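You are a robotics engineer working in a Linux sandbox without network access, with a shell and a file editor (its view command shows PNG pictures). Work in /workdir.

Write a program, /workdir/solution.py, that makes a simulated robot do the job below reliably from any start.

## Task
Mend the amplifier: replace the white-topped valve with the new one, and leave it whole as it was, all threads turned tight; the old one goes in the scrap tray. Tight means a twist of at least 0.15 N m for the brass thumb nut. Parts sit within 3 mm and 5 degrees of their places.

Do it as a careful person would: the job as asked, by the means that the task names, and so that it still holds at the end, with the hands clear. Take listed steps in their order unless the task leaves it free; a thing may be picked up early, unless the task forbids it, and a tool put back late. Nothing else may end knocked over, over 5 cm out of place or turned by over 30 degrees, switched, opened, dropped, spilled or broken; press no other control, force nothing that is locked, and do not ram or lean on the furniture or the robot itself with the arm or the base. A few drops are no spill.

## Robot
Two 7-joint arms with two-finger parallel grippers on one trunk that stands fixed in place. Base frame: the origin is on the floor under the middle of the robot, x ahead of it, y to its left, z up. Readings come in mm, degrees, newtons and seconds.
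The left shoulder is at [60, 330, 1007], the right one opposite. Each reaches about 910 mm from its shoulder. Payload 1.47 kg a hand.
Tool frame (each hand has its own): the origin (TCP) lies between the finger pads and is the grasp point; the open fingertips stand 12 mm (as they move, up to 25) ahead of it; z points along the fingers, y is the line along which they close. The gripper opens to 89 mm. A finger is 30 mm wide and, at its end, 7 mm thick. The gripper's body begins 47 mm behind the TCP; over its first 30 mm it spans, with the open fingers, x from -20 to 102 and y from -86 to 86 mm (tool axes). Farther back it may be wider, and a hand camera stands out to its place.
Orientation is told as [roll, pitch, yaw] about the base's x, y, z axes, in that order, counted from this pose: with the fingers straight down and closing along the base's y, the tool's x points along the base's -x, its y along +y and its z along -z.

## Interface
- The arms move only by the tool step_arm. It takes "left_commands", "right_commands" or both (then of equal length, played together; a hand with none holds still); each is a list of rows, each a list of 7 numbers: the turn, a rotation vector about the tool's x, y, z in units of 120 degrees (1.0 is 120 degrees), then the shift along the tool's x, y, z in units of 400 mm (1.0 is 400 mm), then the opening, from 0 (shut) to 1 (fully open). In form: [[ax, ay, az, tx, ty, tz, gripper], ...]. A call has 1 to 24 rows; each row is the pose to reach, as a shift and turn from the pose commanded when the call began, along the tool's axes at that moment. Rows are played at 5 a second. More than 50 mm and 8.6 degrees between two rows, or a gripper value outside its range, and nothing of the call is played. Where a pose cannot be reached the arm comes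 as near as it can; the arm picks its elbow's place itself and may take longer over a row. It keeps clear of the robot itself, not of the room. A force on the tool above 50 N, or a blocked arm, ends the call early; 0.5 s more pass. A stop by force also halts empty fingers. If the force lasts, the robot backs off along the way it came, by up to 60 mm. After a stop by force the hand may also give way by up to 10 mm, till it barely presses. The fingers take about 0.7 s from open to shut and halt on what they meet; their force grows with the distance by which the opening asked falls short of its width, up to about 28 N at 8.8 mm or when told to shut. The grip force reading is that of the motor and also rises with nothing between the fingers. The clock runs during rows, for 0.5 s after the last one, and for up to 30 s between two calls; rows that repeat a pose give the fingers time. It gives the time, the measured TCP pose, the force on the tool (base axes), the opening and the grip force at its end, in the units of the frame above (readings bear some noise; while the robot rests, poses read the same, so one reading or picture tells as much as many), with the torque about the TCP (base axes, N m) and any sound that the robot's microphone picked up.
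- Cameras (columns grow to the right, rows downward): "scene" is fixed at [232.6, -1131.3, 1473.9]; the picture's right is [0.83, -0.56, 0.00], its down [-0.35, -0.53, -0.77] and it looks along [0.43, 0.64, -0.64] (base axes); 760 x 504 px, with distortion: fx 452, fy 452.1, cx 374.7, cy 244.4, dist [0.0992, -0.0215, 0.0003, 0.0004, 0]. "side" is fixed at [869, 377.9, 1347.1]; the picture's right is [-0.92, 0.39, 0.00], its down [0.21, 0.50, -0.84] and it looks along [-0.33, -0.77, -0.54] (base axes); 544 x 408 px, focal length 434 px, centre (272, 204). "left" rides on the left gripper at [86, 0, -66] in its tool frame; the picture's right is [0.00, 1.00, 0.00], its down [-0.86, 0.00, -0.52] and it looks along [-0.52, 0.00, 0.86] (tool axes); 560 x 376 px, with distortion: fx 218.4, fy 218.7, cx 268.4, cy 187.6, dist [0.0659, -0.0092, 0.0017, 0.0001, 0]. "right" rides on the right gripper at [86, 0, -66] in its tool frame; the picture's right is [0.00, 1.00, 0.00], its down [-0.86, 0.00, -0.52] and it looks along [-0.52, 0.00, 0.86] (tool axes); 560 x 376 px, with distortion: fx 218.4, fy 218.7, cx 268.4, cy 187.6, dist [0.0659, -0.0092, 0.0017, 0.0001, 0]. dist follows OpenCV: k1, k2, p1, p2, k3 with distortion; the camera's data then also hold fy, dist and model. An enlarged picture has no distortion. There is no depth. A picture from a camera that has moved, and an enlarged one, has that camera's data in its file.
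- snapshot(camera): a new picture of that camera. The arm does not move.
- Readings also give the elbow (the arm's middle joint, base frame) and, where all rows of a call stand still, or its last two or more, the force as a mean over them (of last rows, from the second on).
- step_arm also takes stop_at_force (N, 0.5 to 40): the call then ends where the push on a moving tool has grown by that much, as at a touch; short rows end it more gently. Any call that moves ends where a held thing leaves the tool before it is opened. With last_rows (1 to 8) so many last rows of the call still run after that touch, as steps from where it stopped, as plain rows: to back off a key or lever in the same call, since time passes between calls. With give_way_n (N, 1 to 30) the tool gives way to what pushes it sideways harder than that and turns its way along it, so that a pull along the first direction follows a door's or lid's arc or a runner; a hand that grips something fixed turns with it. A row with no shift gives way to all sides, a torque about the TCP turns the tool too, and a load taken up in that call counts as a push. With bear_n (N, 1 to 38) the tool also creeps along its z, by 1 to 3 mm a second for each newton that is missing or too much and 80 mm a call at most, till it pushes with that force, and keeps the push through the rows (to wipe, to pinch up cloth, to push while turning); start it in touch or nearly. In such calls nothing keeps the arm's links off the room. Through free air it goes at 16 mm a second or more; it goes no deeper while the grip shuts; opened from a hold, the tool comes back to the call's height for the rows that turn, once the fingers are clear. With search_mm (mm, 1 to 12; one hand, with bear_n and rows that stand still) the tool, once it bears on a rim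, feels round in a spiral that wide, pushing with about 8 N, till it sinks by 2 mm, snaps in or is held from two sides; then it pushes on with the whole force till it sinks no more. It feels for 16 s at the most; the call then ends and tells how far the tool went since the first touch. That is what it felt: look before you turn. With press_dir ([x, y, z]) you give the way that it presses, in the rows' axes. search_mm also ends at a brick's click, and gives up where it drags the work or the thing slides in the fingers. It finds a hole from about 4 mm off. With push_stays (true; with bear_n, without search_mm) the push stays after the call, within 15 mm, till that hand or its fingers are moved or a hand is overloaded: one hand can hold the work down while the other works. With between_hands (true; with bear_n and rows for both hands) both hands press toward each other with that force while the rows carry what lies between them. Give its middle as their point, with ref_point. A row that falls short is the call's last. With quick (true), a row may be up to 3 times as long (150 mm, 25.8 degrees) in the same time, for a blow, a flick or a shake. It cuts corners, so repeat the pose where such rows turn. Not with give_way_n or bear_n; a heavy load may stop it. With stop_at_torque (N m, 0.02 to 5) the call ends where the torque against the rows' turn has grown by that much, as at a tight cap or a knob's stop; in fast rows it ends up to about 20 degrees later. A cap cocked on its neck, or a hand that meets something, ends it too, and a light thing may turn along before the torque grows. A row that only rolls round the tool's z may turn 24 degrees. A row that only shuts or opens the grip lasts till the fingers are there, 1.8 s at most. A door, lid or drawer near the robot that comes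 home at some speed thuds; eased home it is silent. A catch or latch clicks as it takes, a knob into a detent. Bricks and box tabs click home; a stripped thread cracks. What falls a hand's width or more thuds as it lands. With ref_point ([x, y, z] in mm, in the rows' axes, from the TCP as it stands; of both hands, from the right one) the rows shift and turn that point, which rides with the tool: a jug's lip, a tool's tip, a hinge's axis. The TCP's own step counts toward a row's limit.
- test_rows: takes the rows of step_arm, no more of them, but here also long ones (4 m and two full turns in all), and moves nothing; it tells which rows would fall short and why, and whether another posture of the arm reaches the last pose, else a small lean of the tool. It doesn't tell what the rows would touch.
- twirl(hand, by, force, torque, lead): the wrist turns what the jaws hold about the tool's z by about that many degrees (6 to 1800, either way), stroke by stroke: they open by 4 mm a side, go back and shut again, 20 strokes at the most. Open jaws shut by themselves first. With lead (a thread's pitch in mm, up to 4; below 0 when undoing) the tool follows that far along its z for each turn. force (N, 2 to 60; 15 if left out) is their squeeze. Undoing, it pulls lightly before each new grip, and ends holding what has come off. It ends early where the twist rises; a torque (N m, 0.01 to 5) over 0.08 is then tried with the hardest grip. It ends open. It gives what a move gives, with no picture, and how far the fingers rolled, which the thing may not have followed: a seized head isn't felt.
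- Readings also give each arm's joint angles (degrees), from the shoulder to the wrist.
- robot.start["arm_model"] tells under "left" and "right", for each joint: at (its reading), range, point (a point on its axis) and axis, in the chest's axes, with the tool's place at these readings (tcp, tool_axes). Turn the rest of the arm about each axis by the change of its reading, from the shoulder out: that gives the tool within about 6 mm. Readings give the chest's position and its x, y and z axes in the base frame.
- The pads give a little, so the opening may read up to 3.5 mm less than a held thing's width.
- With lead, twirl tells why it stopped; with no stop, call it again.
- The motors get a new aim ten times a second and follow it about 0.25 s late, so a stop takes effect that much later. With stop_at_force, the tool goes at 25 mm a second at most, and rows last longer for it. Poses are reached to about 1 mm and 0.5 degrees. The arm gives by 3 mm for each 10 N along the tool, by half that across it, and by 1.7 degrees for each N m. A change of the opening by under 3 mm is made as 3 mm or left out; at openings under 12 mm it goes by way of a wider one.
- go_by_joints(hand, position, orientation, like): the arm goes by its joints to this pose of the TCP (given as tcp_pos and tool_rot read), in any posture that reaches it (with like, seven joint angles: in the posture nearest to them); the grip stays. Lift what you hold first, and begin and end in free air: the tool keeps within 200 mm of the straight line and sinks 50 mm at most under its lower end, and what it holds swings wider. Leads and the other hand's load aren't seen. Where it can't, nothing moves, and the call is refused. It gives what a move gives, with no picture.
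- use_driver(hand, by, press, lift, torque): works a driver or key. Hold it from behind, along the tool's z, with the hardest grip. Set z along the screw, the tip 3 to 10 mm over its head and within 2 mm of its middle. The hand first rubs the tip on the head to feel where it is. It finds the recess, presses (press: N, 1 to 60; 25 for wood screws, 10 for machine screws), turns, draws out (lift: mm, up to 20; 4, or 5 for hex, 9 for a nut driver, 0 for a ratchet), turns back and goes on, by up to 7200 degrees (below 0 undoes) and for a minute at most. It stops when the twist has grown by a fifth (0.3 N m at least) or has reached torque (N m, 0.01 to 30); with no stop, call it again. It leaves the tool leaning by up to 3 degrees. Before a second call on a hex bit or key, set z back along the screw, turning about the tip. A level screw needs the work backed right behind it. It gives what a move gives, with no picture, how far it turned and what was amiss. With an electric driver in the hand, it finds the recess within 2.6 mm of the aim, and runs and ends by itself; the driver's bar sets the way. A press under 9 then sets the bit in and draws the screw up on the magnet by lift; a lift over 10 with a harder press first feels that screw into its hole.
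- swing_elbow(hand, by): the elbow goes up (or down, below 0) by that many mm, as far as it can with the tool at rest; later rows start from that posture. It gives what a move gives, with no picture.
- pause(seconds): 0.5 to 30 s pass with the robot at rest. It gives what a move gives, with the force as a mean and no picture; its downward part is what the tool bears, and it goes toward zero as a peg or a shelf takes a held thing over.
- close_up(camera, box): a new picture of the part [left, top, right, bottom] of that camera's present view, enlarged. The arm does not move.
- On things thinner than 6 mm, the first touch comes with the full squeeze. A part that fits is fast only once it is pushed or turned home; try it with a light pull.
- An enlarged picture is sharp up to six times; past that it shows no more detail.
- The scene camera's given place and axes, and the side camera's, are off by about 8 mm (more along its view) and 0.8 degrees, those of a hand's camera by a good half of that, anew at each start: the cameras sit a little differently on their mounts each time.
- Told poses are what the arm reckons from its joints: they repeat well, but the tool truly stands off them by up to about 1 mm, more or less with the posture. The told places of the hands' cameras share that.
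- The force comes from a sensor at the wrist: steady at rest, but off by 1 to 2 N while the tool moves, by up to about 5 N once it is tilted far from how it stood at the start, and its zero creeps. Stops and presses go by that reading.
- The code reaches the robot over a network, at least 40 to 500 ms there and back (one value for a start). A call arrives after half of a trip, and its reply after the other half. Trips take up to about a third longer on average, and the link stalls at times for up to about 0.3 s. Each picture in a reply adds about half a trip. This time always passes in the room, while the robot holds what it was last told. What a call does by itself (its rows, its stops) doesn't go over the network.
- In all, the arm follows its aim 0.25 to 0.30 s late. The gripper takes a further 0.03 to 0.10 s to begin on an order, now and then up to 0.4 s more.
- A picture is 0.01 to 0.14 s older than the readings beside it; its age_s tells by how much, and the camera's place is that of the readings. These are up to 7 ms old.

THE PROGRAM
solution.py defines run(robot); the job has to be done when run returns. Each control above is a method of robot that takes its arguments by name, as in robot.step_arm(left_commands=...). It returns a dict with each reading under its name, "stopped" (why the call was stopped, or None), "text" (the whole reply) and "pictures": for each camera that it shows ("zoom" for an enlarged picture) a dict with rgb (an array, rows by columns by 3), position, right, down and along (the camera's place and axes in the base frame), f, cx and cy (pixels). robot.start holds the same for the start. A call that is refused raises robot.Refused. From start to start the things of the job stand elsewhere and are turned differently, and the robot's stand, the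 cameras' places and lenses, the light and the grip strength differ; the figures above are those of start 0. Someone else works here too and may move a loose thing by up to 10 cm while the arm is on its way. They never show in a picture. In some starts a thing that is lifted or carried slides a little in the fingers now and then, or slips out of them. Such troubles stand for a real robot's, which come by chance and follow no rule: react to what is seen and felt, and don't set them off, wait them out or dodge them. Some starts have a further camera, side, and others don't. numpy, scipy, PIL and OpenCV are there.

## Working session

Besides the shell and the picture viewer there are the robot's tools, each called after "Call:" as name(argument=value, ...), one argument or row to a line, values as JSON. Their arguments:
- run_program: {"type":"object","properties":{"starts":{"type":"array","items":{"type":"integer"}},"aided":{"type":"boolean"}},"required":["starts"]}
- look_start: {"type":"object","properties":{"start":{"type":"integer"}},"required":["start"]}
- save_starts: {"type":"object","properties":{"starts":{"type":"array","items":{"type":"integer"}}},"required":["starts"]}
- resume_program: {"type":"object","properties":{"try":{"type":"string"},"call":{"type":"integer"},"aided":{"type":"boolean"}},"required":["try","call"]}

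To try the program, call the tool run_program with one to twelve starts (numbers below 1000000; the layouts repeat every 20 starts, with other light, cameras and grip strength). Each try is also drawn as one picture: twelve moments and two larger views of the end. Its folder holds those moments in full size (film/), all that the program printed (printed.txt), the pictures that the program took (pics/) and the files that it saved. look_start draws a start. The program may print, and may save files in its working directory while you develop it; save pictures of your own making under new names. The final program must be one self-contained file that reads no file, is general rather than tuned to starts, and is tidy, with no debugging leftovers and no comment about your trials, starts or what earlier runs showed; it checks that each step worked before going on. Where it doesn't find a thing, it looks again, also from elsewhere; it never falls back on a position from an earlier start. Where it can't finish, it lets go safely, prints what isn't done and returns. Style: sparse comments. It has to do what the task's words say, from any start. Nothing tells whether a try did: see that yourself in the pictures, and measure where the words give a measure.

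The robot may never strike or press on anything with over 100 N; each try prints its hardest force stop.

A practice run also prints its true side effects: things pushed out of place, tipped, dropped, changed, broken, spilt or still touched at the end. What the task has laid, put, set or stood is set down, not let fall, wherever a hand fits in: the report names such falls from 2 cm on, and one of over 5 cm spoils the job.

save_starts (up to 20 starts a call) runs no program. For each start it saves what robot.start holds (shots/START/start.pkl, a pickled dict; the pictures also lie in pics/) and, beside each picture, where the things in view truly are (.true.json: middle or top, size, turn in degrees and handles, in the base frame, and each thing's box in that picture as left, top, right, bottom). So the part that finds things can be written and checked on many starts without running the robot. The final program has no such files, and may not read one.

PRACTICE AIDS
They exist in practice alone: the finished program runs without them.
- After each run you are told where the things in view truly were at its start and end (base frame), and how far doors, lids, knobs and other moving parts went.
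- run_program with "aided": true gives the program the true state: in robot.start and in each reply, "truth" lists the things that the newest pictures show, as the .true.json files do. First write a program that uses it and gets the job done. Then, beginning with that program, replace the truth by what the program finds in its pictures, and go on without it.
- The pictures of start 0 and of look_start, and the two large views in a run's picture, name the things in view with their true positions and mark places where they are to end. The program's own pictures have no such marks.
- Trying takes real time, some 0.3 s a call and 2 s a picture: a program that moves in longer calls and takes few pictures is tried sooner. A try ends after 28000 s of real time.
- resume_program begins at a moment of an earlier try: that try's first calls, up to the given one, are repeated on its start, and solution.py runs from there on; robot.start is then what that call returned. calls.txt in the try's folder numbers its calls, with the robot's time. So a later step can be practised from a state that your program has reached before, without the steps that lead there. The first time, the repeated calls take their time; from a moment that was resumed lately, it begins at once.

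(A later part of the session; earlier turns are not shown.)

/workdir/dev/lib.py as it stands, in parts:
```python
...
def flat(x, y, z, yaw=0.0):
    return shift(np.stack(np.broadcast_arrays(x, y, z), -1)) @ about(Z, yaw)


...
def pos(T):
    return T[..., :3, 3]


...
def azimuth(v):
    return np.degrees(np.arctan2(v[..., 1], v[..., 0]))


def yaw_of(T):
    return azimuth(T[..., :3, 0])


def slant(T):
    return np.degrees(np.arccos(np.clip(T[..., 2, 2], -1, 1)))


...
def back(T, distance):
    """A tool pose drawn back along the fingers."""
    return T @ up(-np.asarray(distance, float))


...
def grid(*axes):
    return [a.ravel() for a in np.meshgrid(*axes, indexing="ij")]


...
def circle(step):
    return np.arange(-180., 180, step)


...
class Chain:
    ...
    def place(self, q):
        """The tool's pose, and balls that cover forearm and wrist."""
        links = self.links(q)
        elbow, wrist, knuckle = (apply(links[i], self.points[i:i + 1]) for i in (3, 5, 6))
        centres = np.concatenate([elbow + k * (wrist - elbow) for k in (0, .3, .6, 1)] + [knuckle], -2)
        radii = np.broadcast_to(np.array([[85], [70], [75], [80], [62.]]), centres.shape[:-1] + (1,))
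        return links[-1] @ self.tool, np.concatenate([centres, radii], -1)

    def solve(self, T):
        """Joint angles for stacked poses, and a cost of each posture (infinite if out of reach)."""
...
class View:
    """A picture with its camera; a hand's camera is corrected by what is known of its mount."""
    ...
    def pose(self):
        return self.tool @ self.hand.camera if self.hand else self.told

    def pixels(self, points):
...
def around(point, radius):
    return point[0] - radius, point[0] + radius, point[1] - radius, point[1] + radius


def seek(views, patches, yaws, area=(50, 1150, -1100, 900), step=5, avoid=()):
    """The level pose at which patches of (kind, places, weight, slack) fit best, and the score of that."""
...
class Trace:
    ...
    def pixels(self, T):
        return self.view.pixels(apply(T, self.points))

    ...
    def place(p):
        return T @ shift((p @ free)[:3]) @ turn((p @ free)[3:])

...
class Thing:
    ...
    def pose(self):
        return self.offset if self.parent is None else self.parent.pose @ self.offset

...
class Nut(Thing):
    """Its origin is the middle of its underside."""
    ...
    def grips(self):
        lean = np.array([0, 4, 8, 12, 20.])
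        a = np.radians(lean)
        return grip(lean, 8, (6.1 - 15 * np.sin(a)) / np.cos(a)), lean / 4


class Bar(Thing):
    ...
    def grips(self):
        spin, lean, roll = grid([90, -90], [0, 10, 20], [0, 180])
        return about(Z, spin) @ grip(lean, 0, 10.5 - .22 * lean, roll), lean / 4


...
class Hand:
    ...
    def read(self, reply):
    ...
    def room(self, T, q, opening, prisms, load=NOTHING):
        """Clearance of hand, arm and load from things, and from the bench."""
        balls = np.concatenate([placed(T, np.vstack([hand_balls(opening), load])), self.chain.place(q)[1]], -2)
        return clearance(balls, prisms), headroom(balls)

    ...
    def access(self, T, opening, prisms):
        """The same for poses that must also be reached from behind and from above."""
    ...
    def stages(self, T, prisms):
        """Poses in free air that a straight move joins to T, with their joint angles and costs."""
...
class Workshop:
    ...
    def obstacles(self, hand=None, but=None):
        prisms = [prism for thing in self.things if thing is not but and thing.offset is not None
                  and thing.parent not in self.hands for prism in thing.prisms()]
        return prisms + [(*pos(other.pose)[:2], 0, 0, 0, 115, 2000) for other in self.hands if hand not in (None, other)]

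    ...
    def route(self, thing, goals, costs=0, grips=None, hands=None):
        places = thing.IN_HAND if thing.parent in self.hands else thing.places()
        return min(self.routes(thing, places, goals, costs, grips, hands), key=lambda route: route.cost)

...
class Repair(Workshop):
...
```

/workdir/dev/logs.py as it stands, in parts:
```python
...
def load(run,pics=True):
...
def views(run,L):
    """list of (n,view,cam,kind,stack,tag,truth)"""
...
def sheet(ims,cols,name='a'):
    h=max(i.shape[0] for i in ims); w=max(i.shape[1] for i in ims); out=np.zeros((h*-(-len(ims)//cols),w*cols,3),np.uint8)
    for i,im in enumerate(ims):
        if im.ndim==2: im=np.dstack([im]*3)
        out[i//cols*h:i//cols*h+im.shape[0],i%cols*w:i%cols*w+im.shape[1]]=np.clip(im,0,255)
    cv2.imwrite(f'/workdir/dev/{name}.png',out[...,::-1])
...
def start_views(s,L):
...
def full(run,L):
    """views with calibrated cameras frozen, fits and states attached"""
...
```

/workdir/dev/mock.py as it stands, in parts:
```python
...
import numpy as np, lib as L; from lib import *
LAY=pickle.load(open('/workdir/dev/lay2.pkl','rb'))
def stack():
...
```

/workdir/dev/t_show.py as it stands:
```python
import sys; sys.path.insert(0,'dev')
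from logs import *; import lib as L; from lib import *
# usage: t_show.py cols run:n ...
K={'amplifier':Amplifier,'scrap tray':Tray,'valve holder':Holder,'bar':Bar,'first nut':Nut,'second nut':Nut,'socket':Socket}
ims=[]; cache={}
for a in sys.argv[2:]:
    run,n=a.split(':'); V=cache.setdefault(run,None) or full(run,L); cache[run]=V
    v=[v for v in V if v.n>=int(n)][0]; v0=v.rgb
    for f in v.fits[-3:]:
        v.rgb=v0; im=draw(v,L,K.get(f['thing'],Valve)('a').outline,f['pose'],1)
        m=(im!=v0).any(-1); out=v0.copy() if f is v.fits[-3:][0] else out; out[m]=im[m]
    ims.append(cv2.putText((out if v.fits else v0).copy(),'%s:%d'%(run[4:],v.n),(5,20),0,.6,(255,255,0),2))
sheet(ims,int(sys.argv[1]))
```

```bash
cd /workdir && cat > dev/restore.py <<'E'
"""rebuild a Repair from a run's last state dump before call n (no robot)"""
import sys; sys.path.insert(0,'/workdir/dev')
from logs import *; import lib as L; from lib import *
np.set_printoptions(precision=1, suppress=True, linewidth=170)
def restore(run,n=99999,tag=None):
    R=load(run); 
    class Robot:
        class Refused(Exception): pass
        start=R[0][3]
    w=Repair(Robot); names={t.name:t for t in w.things}|{h.name:h for h in w.hands}
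    for m,name,k,o,st,tg in R:
        if m>n: break
        if name=='state':
            for t,d in o['things'].items():
                names[t].__dict__.update(d); names[t].parent=names.get(d['parent'])
            for h,d in o['hands'].items(): names[h].__dict__.update(d)
            if tg==tag: break
        if 'left_tcp_pos' in o:
            for h in w.hands: h.read(o); h.aim=h.pose
        if name=='snapshot':
            c=k['camera']; w.views.append(View(o['pictures'][c],names.get(c)))
    return w
E
python - <<'E'
import sys; sys.path.insert(0,'dev')
from restore import *
w=restore('021_start22',tag='plug in the new valve')
v=w.new; print(pos(v.pose),slant(v.pose),azimuth(v.pose[:3,2]),'holder',pos(w.holder.pose),yaw_of(w.holder.pose))
h=w.hands[1]; G,e=v.grips(); T=v.pose@G; pr=w.obstacles(but=v)
q,c=h.chain.solve(T); room,height=h.room(T,q,v.gape,pr); acc=h.access(T,v.gape,pr)
goals=w.holder.pose@flat(0,0,59.75,circle(10)); give=h.access(goals[:,None]@G,v.gape,pr).min(0)
lean,ht,roll=grid([35,45,55,65,78,90,110,130],[-27,4,16,26],[0,180])
for i in range(len(G)):
    if c[i]<np.inf and lean[i]<100: print(lean[i],ht[i],roll[i],'ik %.1f room %.1f head %.1f acc %.1f give %.1f'%(c[i],room[i],height[i],acc[i],give[i]))
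E
python dev/t_show.py 2 021_start22:22 021_start22:24 021_start22:26 021_start22:28 >/dev/null; grep -n "fit new valve reach 3" -B4 runs/021_start22/trace.txt | tail -5 | cut -c1-100
```

```text
[ 663.5 -617.1  757.7] 83.83638953828998 -145.4237062140538 holder [ 626.5 -593.5  740. ] 80.25477785693701
35 -27 0 ik 0.6 room -6.0 head -11.7 acc inf give 3.7
35 -27 180 ik 1.0 room -6.0 head 4.3 acc inf give 3.0
35 4 0 ik 0.6 room -7.8 head -8.4 acc inf give 0.9
35 4 180 ik 1.0 room -4.5 head 7.6 acc inf give 0.3
35 16 0 ik 0.6 room -11.2 head -7.1 acc inf give 0.8
35 16 180 ik 1.0 room -4.5 head 8.9 acc inf give 0.3
35 26 0 ik 0.6 room -7.9 head -6.1 acc inf give 0.8
35 26 180 ik 1.0 room -3.5 head 9.9 acc inf give 0.3
45 -27 0 ik 0.4 room -4.8 head 4.6 acc inf give inf
45 -27 180 ik 0.7 room -4.8 head 4.6 acc inf give inf
45 4 0 ik 0.4 room -4.5 head 7.9 acc inf give 0.3
45 4 180 ik 0.7 room -4.5 head 7.9 acc inf give 0.5
45 16 0 ik 0.4 room -4.5 head 9.2 acc inf give 0.3
45 16 180 ik 0.7 room -4.5 head 9.2 acc inf give 0.4
45 26 0 ik 0.4 room -3.5 head 10.3 acc inf give 0.3
45 26 180 ik 0.7 room -3.5 head 10.3 acc inf give 0.4
55 -27 0 ik 0.3 room -3.0 head 4.9 acc inf give inf
55 -27 180 ik 0.4 room -3.0 head 4.9 acc inf give inf
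55 4 0 ik 0.3 room -4.5 head 8.2 acc inf give 0.2
55 4 180 ik 0.4 room -4.5 head 8.2 acc inf give 1.1
55 16 0 ik 0.3 room -4.5 head 9.5 acc inf give 0.1
55 16 180 ik 0.4 room -4.5 head 9.5 acc inf give 0.8
55 26 0 ik 0.3 room -3.5 head 10.6 acc inf give 0.0
55 26 180 ik 0.4 room -3.5 head 10.6 acc inf give 0.6
65 -27 0 ik 0.3 room -2.9 head 5.1 acc inf give inf
65 -27 180 ik 0.1 room -2.9 head 5.1 acc inf give inf
65 4 0 ik 0.3 room -4.5 head 8.4 acc inf give 0.2
65 4 180 ik 0.2 room -4.5 head 8.4 acc inf give inf
65 16 0 ik 0.2 room -4.5 head 9.7 acc inf give 0.1
65 16 180 ik 0.2 room -4.5 head 9.7 acc inf give 1.3
65 26 0 ik 0.2 room -3.5 head 10.8 acc inf give 0.0
65 26 180 ik 0.2 room -3.5 head 10.8 acc inf give 1.2
78 -27 0 ik 0.4 room -2.8 head 5.1 acc inf give inf
78 -27 180 ik 0.0 room -2.8 head 5.1 acc inf give inf
78 4 0 ik 0.3 room -4.5 head 8.5 acc inf give 2.2
78 4 180 ik 0.0 room -4.5 head 8.5 acc inf give inf
78 16 0 ik 0.3 room -4.5 head 9.8 acc inf give 1.9
78 16 180 ik 0.0 room -4.5 head 9.8 acc inf give inf
78 26 0 ik 0.3 room -3.5 head 10.8 acc inf give 1.9
78 26 180 ik 0.0 room -3.5 head 10.8 acc inf give inf
90 -27 0 ik 1.0 room -2.9 head 2.2 acc inf give inf
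90 -27 180 ik 0.5 room -2.9 head 2.2 acc inf give inf
90 4 0 ik 0.5 room -4.5 head 5.5 acc inf give inf
90 4 180 ik 0.0 room -4.5 head 5.5 acc inf give inf
90 16 0 ik 0.5 room -4.5 head 6.8 acc inf give 4.4
90 16 180 ik 0.0 room -4.5 head 6.8 acc inf give inf
90 26 0 ik 0.5 room -4.5 head 7.9 acc inf give 3.0
90 26 180 ik 0.0 room -4.5 head 7.9 acc inf give inf
24-21 42 step_ r glide<travel<face<find<gather [580.0 -574.6 967.0] [10.1 13.5 -70.9] F [-0.2 0.1 0.
25-23 45 go_by r travel<face<identify<find<gather [632.5 -629.4 823.9] [-0.1 31.4 -150.1] F [-0.6 0.
26-# fit new valve reach 14 sup 0.69 moved [-3.9 -7.4  0.8] err [-0.4  0.1 -4.9] yaw -56.7/49.0 tilt
27-# fit new valve reach 14 sup 0.53 moved [-10.6 -12.2   4.4] err [-7.1 -4.7 -1.3] yaw -59.6/49.0 t
28:# fit new valve reach 3 sup 0.78 moved [-0.1 -0.2  1.6] err [-0.5 -0.1 -3.3] yaw -56.3/49.0 tilt 
```

```bash
cd /workdir && python dev/t_show.py 2 021_start22:24 021_start30:20 >/dev/null; grep "fit new valve" runs/021_start30/trace.txt | head -5 | cut -c1-140; grep "route new valve" runs/021_start30/trace.txt | head -2| cut -c1-140;  grep "fit new valve\|route new" runs/015_start2/trace.txt | head -6 | cut -c1-140
```

```text
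# fit new valve reach 14 sup 0.37 moved [-9.2 11.5  0.1] err [ 73.6 148.2  -5.6] yaw -75.0/128.0 tilt 91.3/100 0.4s
# fit new valve reach 14 sup 0.30 moved [-1.9 13.4  0. ] err [ 80.9 150.1  -5.7] yaw 105.0/128.0 tilt 91.3/100 0.3s
# fit new valve reach 3 sup 0.39 moved [-0.  0.  0.] err [ 73.5 148.2  -5.6] yaw -75.0/128.0 tilt 91.3/100 0.1s
# fit new valve reach 14 sup 0.36 moved [-7.7  1.2  0. ] err [-30.9 -87.2 -84.7] yaw -180.0/-75.0 tilt 91.2/0 0.3s
# fit new valve reach 14 sup 0.34 moved [-5.9 -5.7  0.1] err [-29.1 -94.  -84.6] yaw 0.0/-75.0 tilt 91.3/0 0.3s
# route new valve 4.0 ('right', 'lean 45', array([-16.,   0.,  42.]), 'goal', array([ 692., -665.,  800.]), 'tilt 0') 0.1s
# route new valve 3.8 ('right', 'lean 8', array([ 1.,  1., 34.]), 'goal', array([ 703., -428.,  840.]), 'tilt 0') 0.1s
# fit new valve reach 14 sup 0.38 moved [12.3 15.4 -0.4] err [ 100.  -160.4  -85.1] yaw -75.0/-82.0 tilt 91.3/0 0.6s
# fit new valve reach 14 sup 0.35 moved [10.7 14.   0.3] err [  98.4 -161.8  -84.4] yaw 105.0/-82.0 tilt 91.3/0 0.6s
# fit new valve reach 3 sup 0.41 moved [ 2.6  0.5 -0.1] err [ 102.6 -159.9  -85.1] yaw -75.0/-82.0 tilt 91.3/0 0.3s
# fit new valve reach 14 sup 0.19 moved [-12.7  14.7  -0.3] err [   9.  -170.1  -85. ] yaw 90.0/-82.0 tilt 91.3/0 0.5s
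# fit new valve reach 14 sup 0.36 moved [-12.7  14.7   0.3] err [   9.  -170.1  -84.4] yaw -90.0/-82.0 tilt 91.3/0 0.5s
# fit new valve reach 3 sup 0.37 moved [-0.2  0.7  0. ] err [   8.9 -169.4  -84.4] yaw -90.0/-82.0 tilt 91.3/0 0.3s
```

View /workdir/dev/a.png

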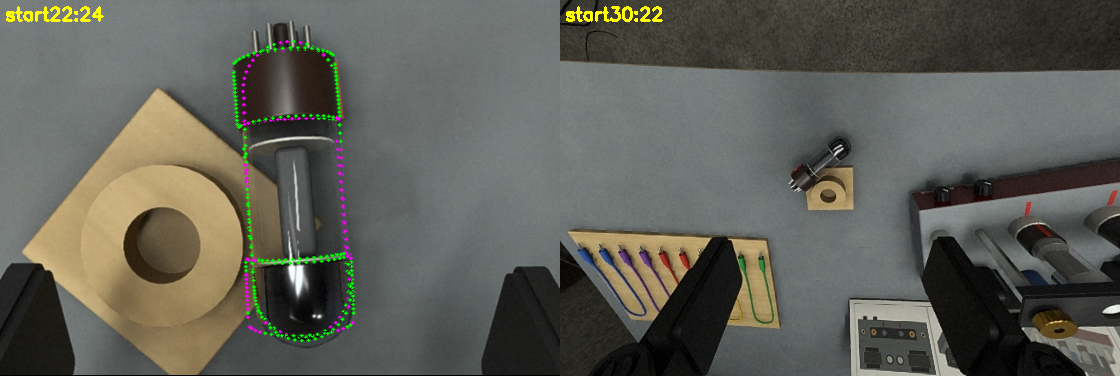

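```bash
cd /workdir && grep -l "no room" runs/*/trace.txt; python - <<'E'
import sys; sys.path.insert(0,'dev')
from restore import *
w=restore('021_start23',tag='plug in the new valve')
h=w.hands[1]; print(pos(h.pose),h.joints,pos(w.hands[0].pose),w.hands[0].joints)
w.working=h
r=w.route(w.new,w.holder.pose@flat(0,0,59.75,circle(10))); goal=back(r.place@r.grip,45); pr=h.obstacles(h)
q,c=h.chain.solve(h.pose[None]); print(q,c,h.room(h.pose[None],q,h.opening,pr),h.room(h.pose[None],q,h.opening,pr[:-1]))
S=h.stages(h.pose,pr); E=h.stages(goal,pr); print(len(S),len(E))
for A,qa,_ in S[:20]:
    print(pos(A),qa,[round(float(np.min(h.room(h.chain.place(p)[0],p,h.opening,pr)))) for p in [np.linspace(qa,qb,25) for B,qb,_ in E[::3]]])
print(E[0][1])
for t in w.things: print(t.name,pos(t.pose))
E
grep -A22 "SETBACK the first nut was not found" runs/021_start23/trace.txt | grep "^#" | cut -c1-150
```

```text
[570.6 211.3 821.4] [ 55.5  54.4   2.1  72.2 -69.9  51.  -69.9] [ 350.   330.2 1147.1] [  0.  -33.4   0.1 117.3  -0.1  96.3   0. ]
[[ 56.7  54.3   0.   72.5 -68.1  49.9 -70.5]] [0.6] (array([-44.7]), array([31.6])) (array([24.4]), array([31.6]))
6 11
[467.7 102.2 821.4] [ 59.1  29.7   0.  112.8 -80.3  47.3 -49.7] [-61, -28, -16, -7]
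[467.7 102.2 856.4] [ 59.3  25.3   0.  113.7 -77.   48.1 -54.4] [-46, -20, -6, -11]
[467.7 102.2 891.4] [ 59.5  21.2   0.  113.9 -73.7  49.2 -59.2] [-32, -20, -8, -13]
[467.7 102.2 931.4] [ 59.8  17.1   0.  113.5 -69.9  50.8 -64.8] [-18, -20, -13, -11]
[467.7 102.2 981.4] [ 60.2  12.7   0.  111.9 -65.4  53.4 -71.7] [-13, -22, -11, -4]
[ 467.7  102.2 1041.4] [ 60.9   8.7   0.  108.2 -60.5  57.4 -79.7] [-13, -11, -4, -4]
[-52.8  37.3   0.  141.5 -50.9 -55.5   0.7]
amplifier [ 681.2 -245.7  740. ]
leaflet [ 910. -295.  740.]
scrap tray [624.2 204.4 740. ]
valve holder [ 604.6 -483.7  740. ]
socket [ 639.5 -279.6  840. ]
bar [ 570.  -809.9  752. ]
first nut [ 738.8 -493.5  740. ]
second nut [650.3  -9.6 740. ]
old valve [637.6 205.5 759.6]
sound valve [ 643.1 -207.7  840. ]
new valve [ 603.1 -632.8  755.3]
# SETBACK the first nut was not found
# fit first nut reach 14 sup 0.99 moved [ 4.1 -2.5  0. ] err [-0.2  0.5  0.5] yaw 90.0/-99.0 tilt 0.0/0 0.0s
# fit first nut reach 3 sup 0.99 moved [-0. -0.  0.] err [-0.2  0.5  0.5] yaw 90.0/-99.0 tilt 0.0/0 0.0s
# ===== take off the second nut
# wrench right lean 0 52.0 344.0 0.3s
# fit second nut reach 7 sup 0.69 moved [0.1 0.4 0. ] err [ 0.5  0.6 -0.5] yaw -40.9/-93.0 tilt 0.0/0 0.0s
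```

```bash
cd /workdir && python - <<'E'
import sys; sys.path.insert(0,'dev')
from logs import *; import lib as L; from lib import *
V=[v for v in full('021_start23',L) if 'find' in v.stack and 'unscrew' in v.stack and v.kind in('right','left')]
ims=[]
for v in V:
    nut=[t['centre'] for t in v.truth if 'nut' in t['name']]
    s,sc=seek([v],Nut.patches,Nut.turns,around([730,-487],220),3)
    print(v.n,nut,pos(s).round(),round(float(sc),2))
    im=v.rgb.copy()
    for p in nut: cv2.circle(im,tuple(v.pixels(np.array(p)).astype(int)),18,(0,255,0),1)
    ims.append(cv2.resize(im,None,fx=.7,fy=.7))
sheet(ims[:6],3)
E
```

```text
84 [[645.0, -162.0, 897.0], [739.0, -494.0, 746.0]] [ 738. -494.  740.] 0.62
86 [[645.0, -162.0, 897.0], [739.0, -494.0, 746.0]] [ 735. -494.  740.] 0.99
88 [[645.0, -162.0, 897.0], [739.0, -494.0, 746.0]] [ 738. -494.  740.] 0.99
90 [[645.0, -162.0, 897.0], [739.0, -494.0, 746.0]] [ 738. -494.  740.] 0.99
96 [[645.0, -162.0, 897.0], [739.0, -494.0, 746.0]] [ 735. -497.  740.] 0.62
```

View /workdir/dev/a.png

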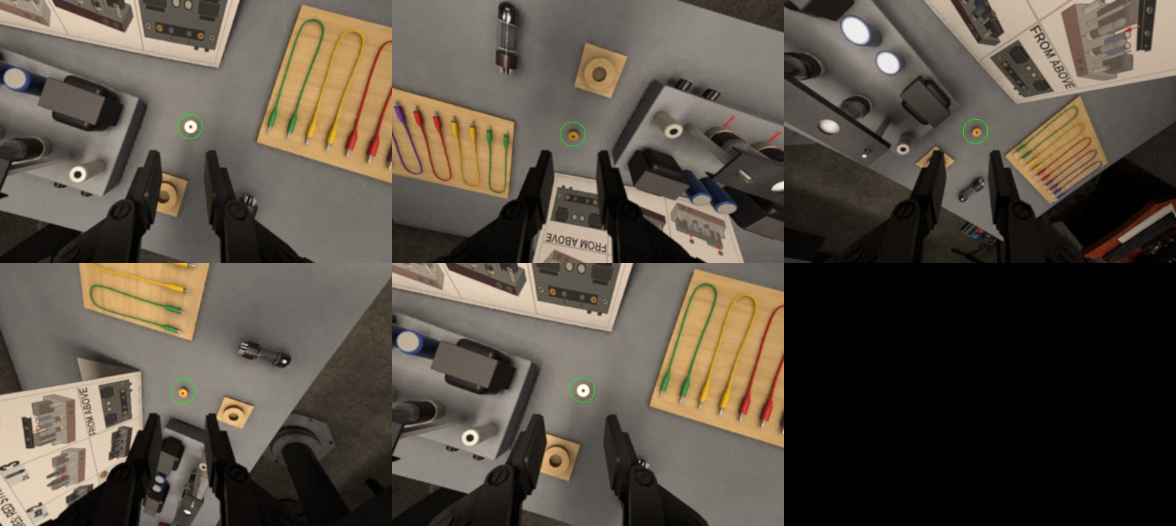

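```bash
cd /workdir && python - <<'E'
import sys; sys.path.insert(0,'dev')
from logs import *; import lib as L; from lib import *
LAY=pickle.load(open('dev/lay2.pkl','rb')); ims=[]
for s in (7,12,14,16,1,9,17,19):
    V=start_views(s,L); v=[v for v in V if v.cam=='scene'][0]
    im=np.uint8(255*(v.rgb/255)**.7)
    for y in range(-1000,1001,100):
        for x in range(100,1300,100):
            cv2.circle(im,tuple(v.pixels(np.array([x,y,740.])).astype(int)),2,(255,0,0) if y in(700,-1000) else (0,255,0) if y==0 else (255,255,0),-1)
    ims.append(cv2.putText(cv2.resize(im,None,fx=.55,fy=.55,interpolation=cv2.INTER_AREA),'%d tray y%d'%(s,LAY[s]['tray'][1]),(5,20),0,.6,(255,255,255),2))
sheet(ims,4)
print([(s,[int(a) for a in LAY[s]['tray'][:2]]) for s in range(20)])
E
```

```text
[(0, [627, -109]), (1, [659, -165]), (2, [631, 64]), (3, [624, 204]), (4, [625, 262]), (5, [619, 146]), (6, [630, 399]), (7, [613, 539]), (8, [656, 310]), (9, [893, -92]), (10, [647, 64]), (11, [643, 463]), (12, [657, 496]), (13, [700, 252]), (14, [292, 564]), (15, [654, 204]), (16, [658, 469]), (17, [658, 396]), (18, [595, 220]), (19, [655, 300])]
```

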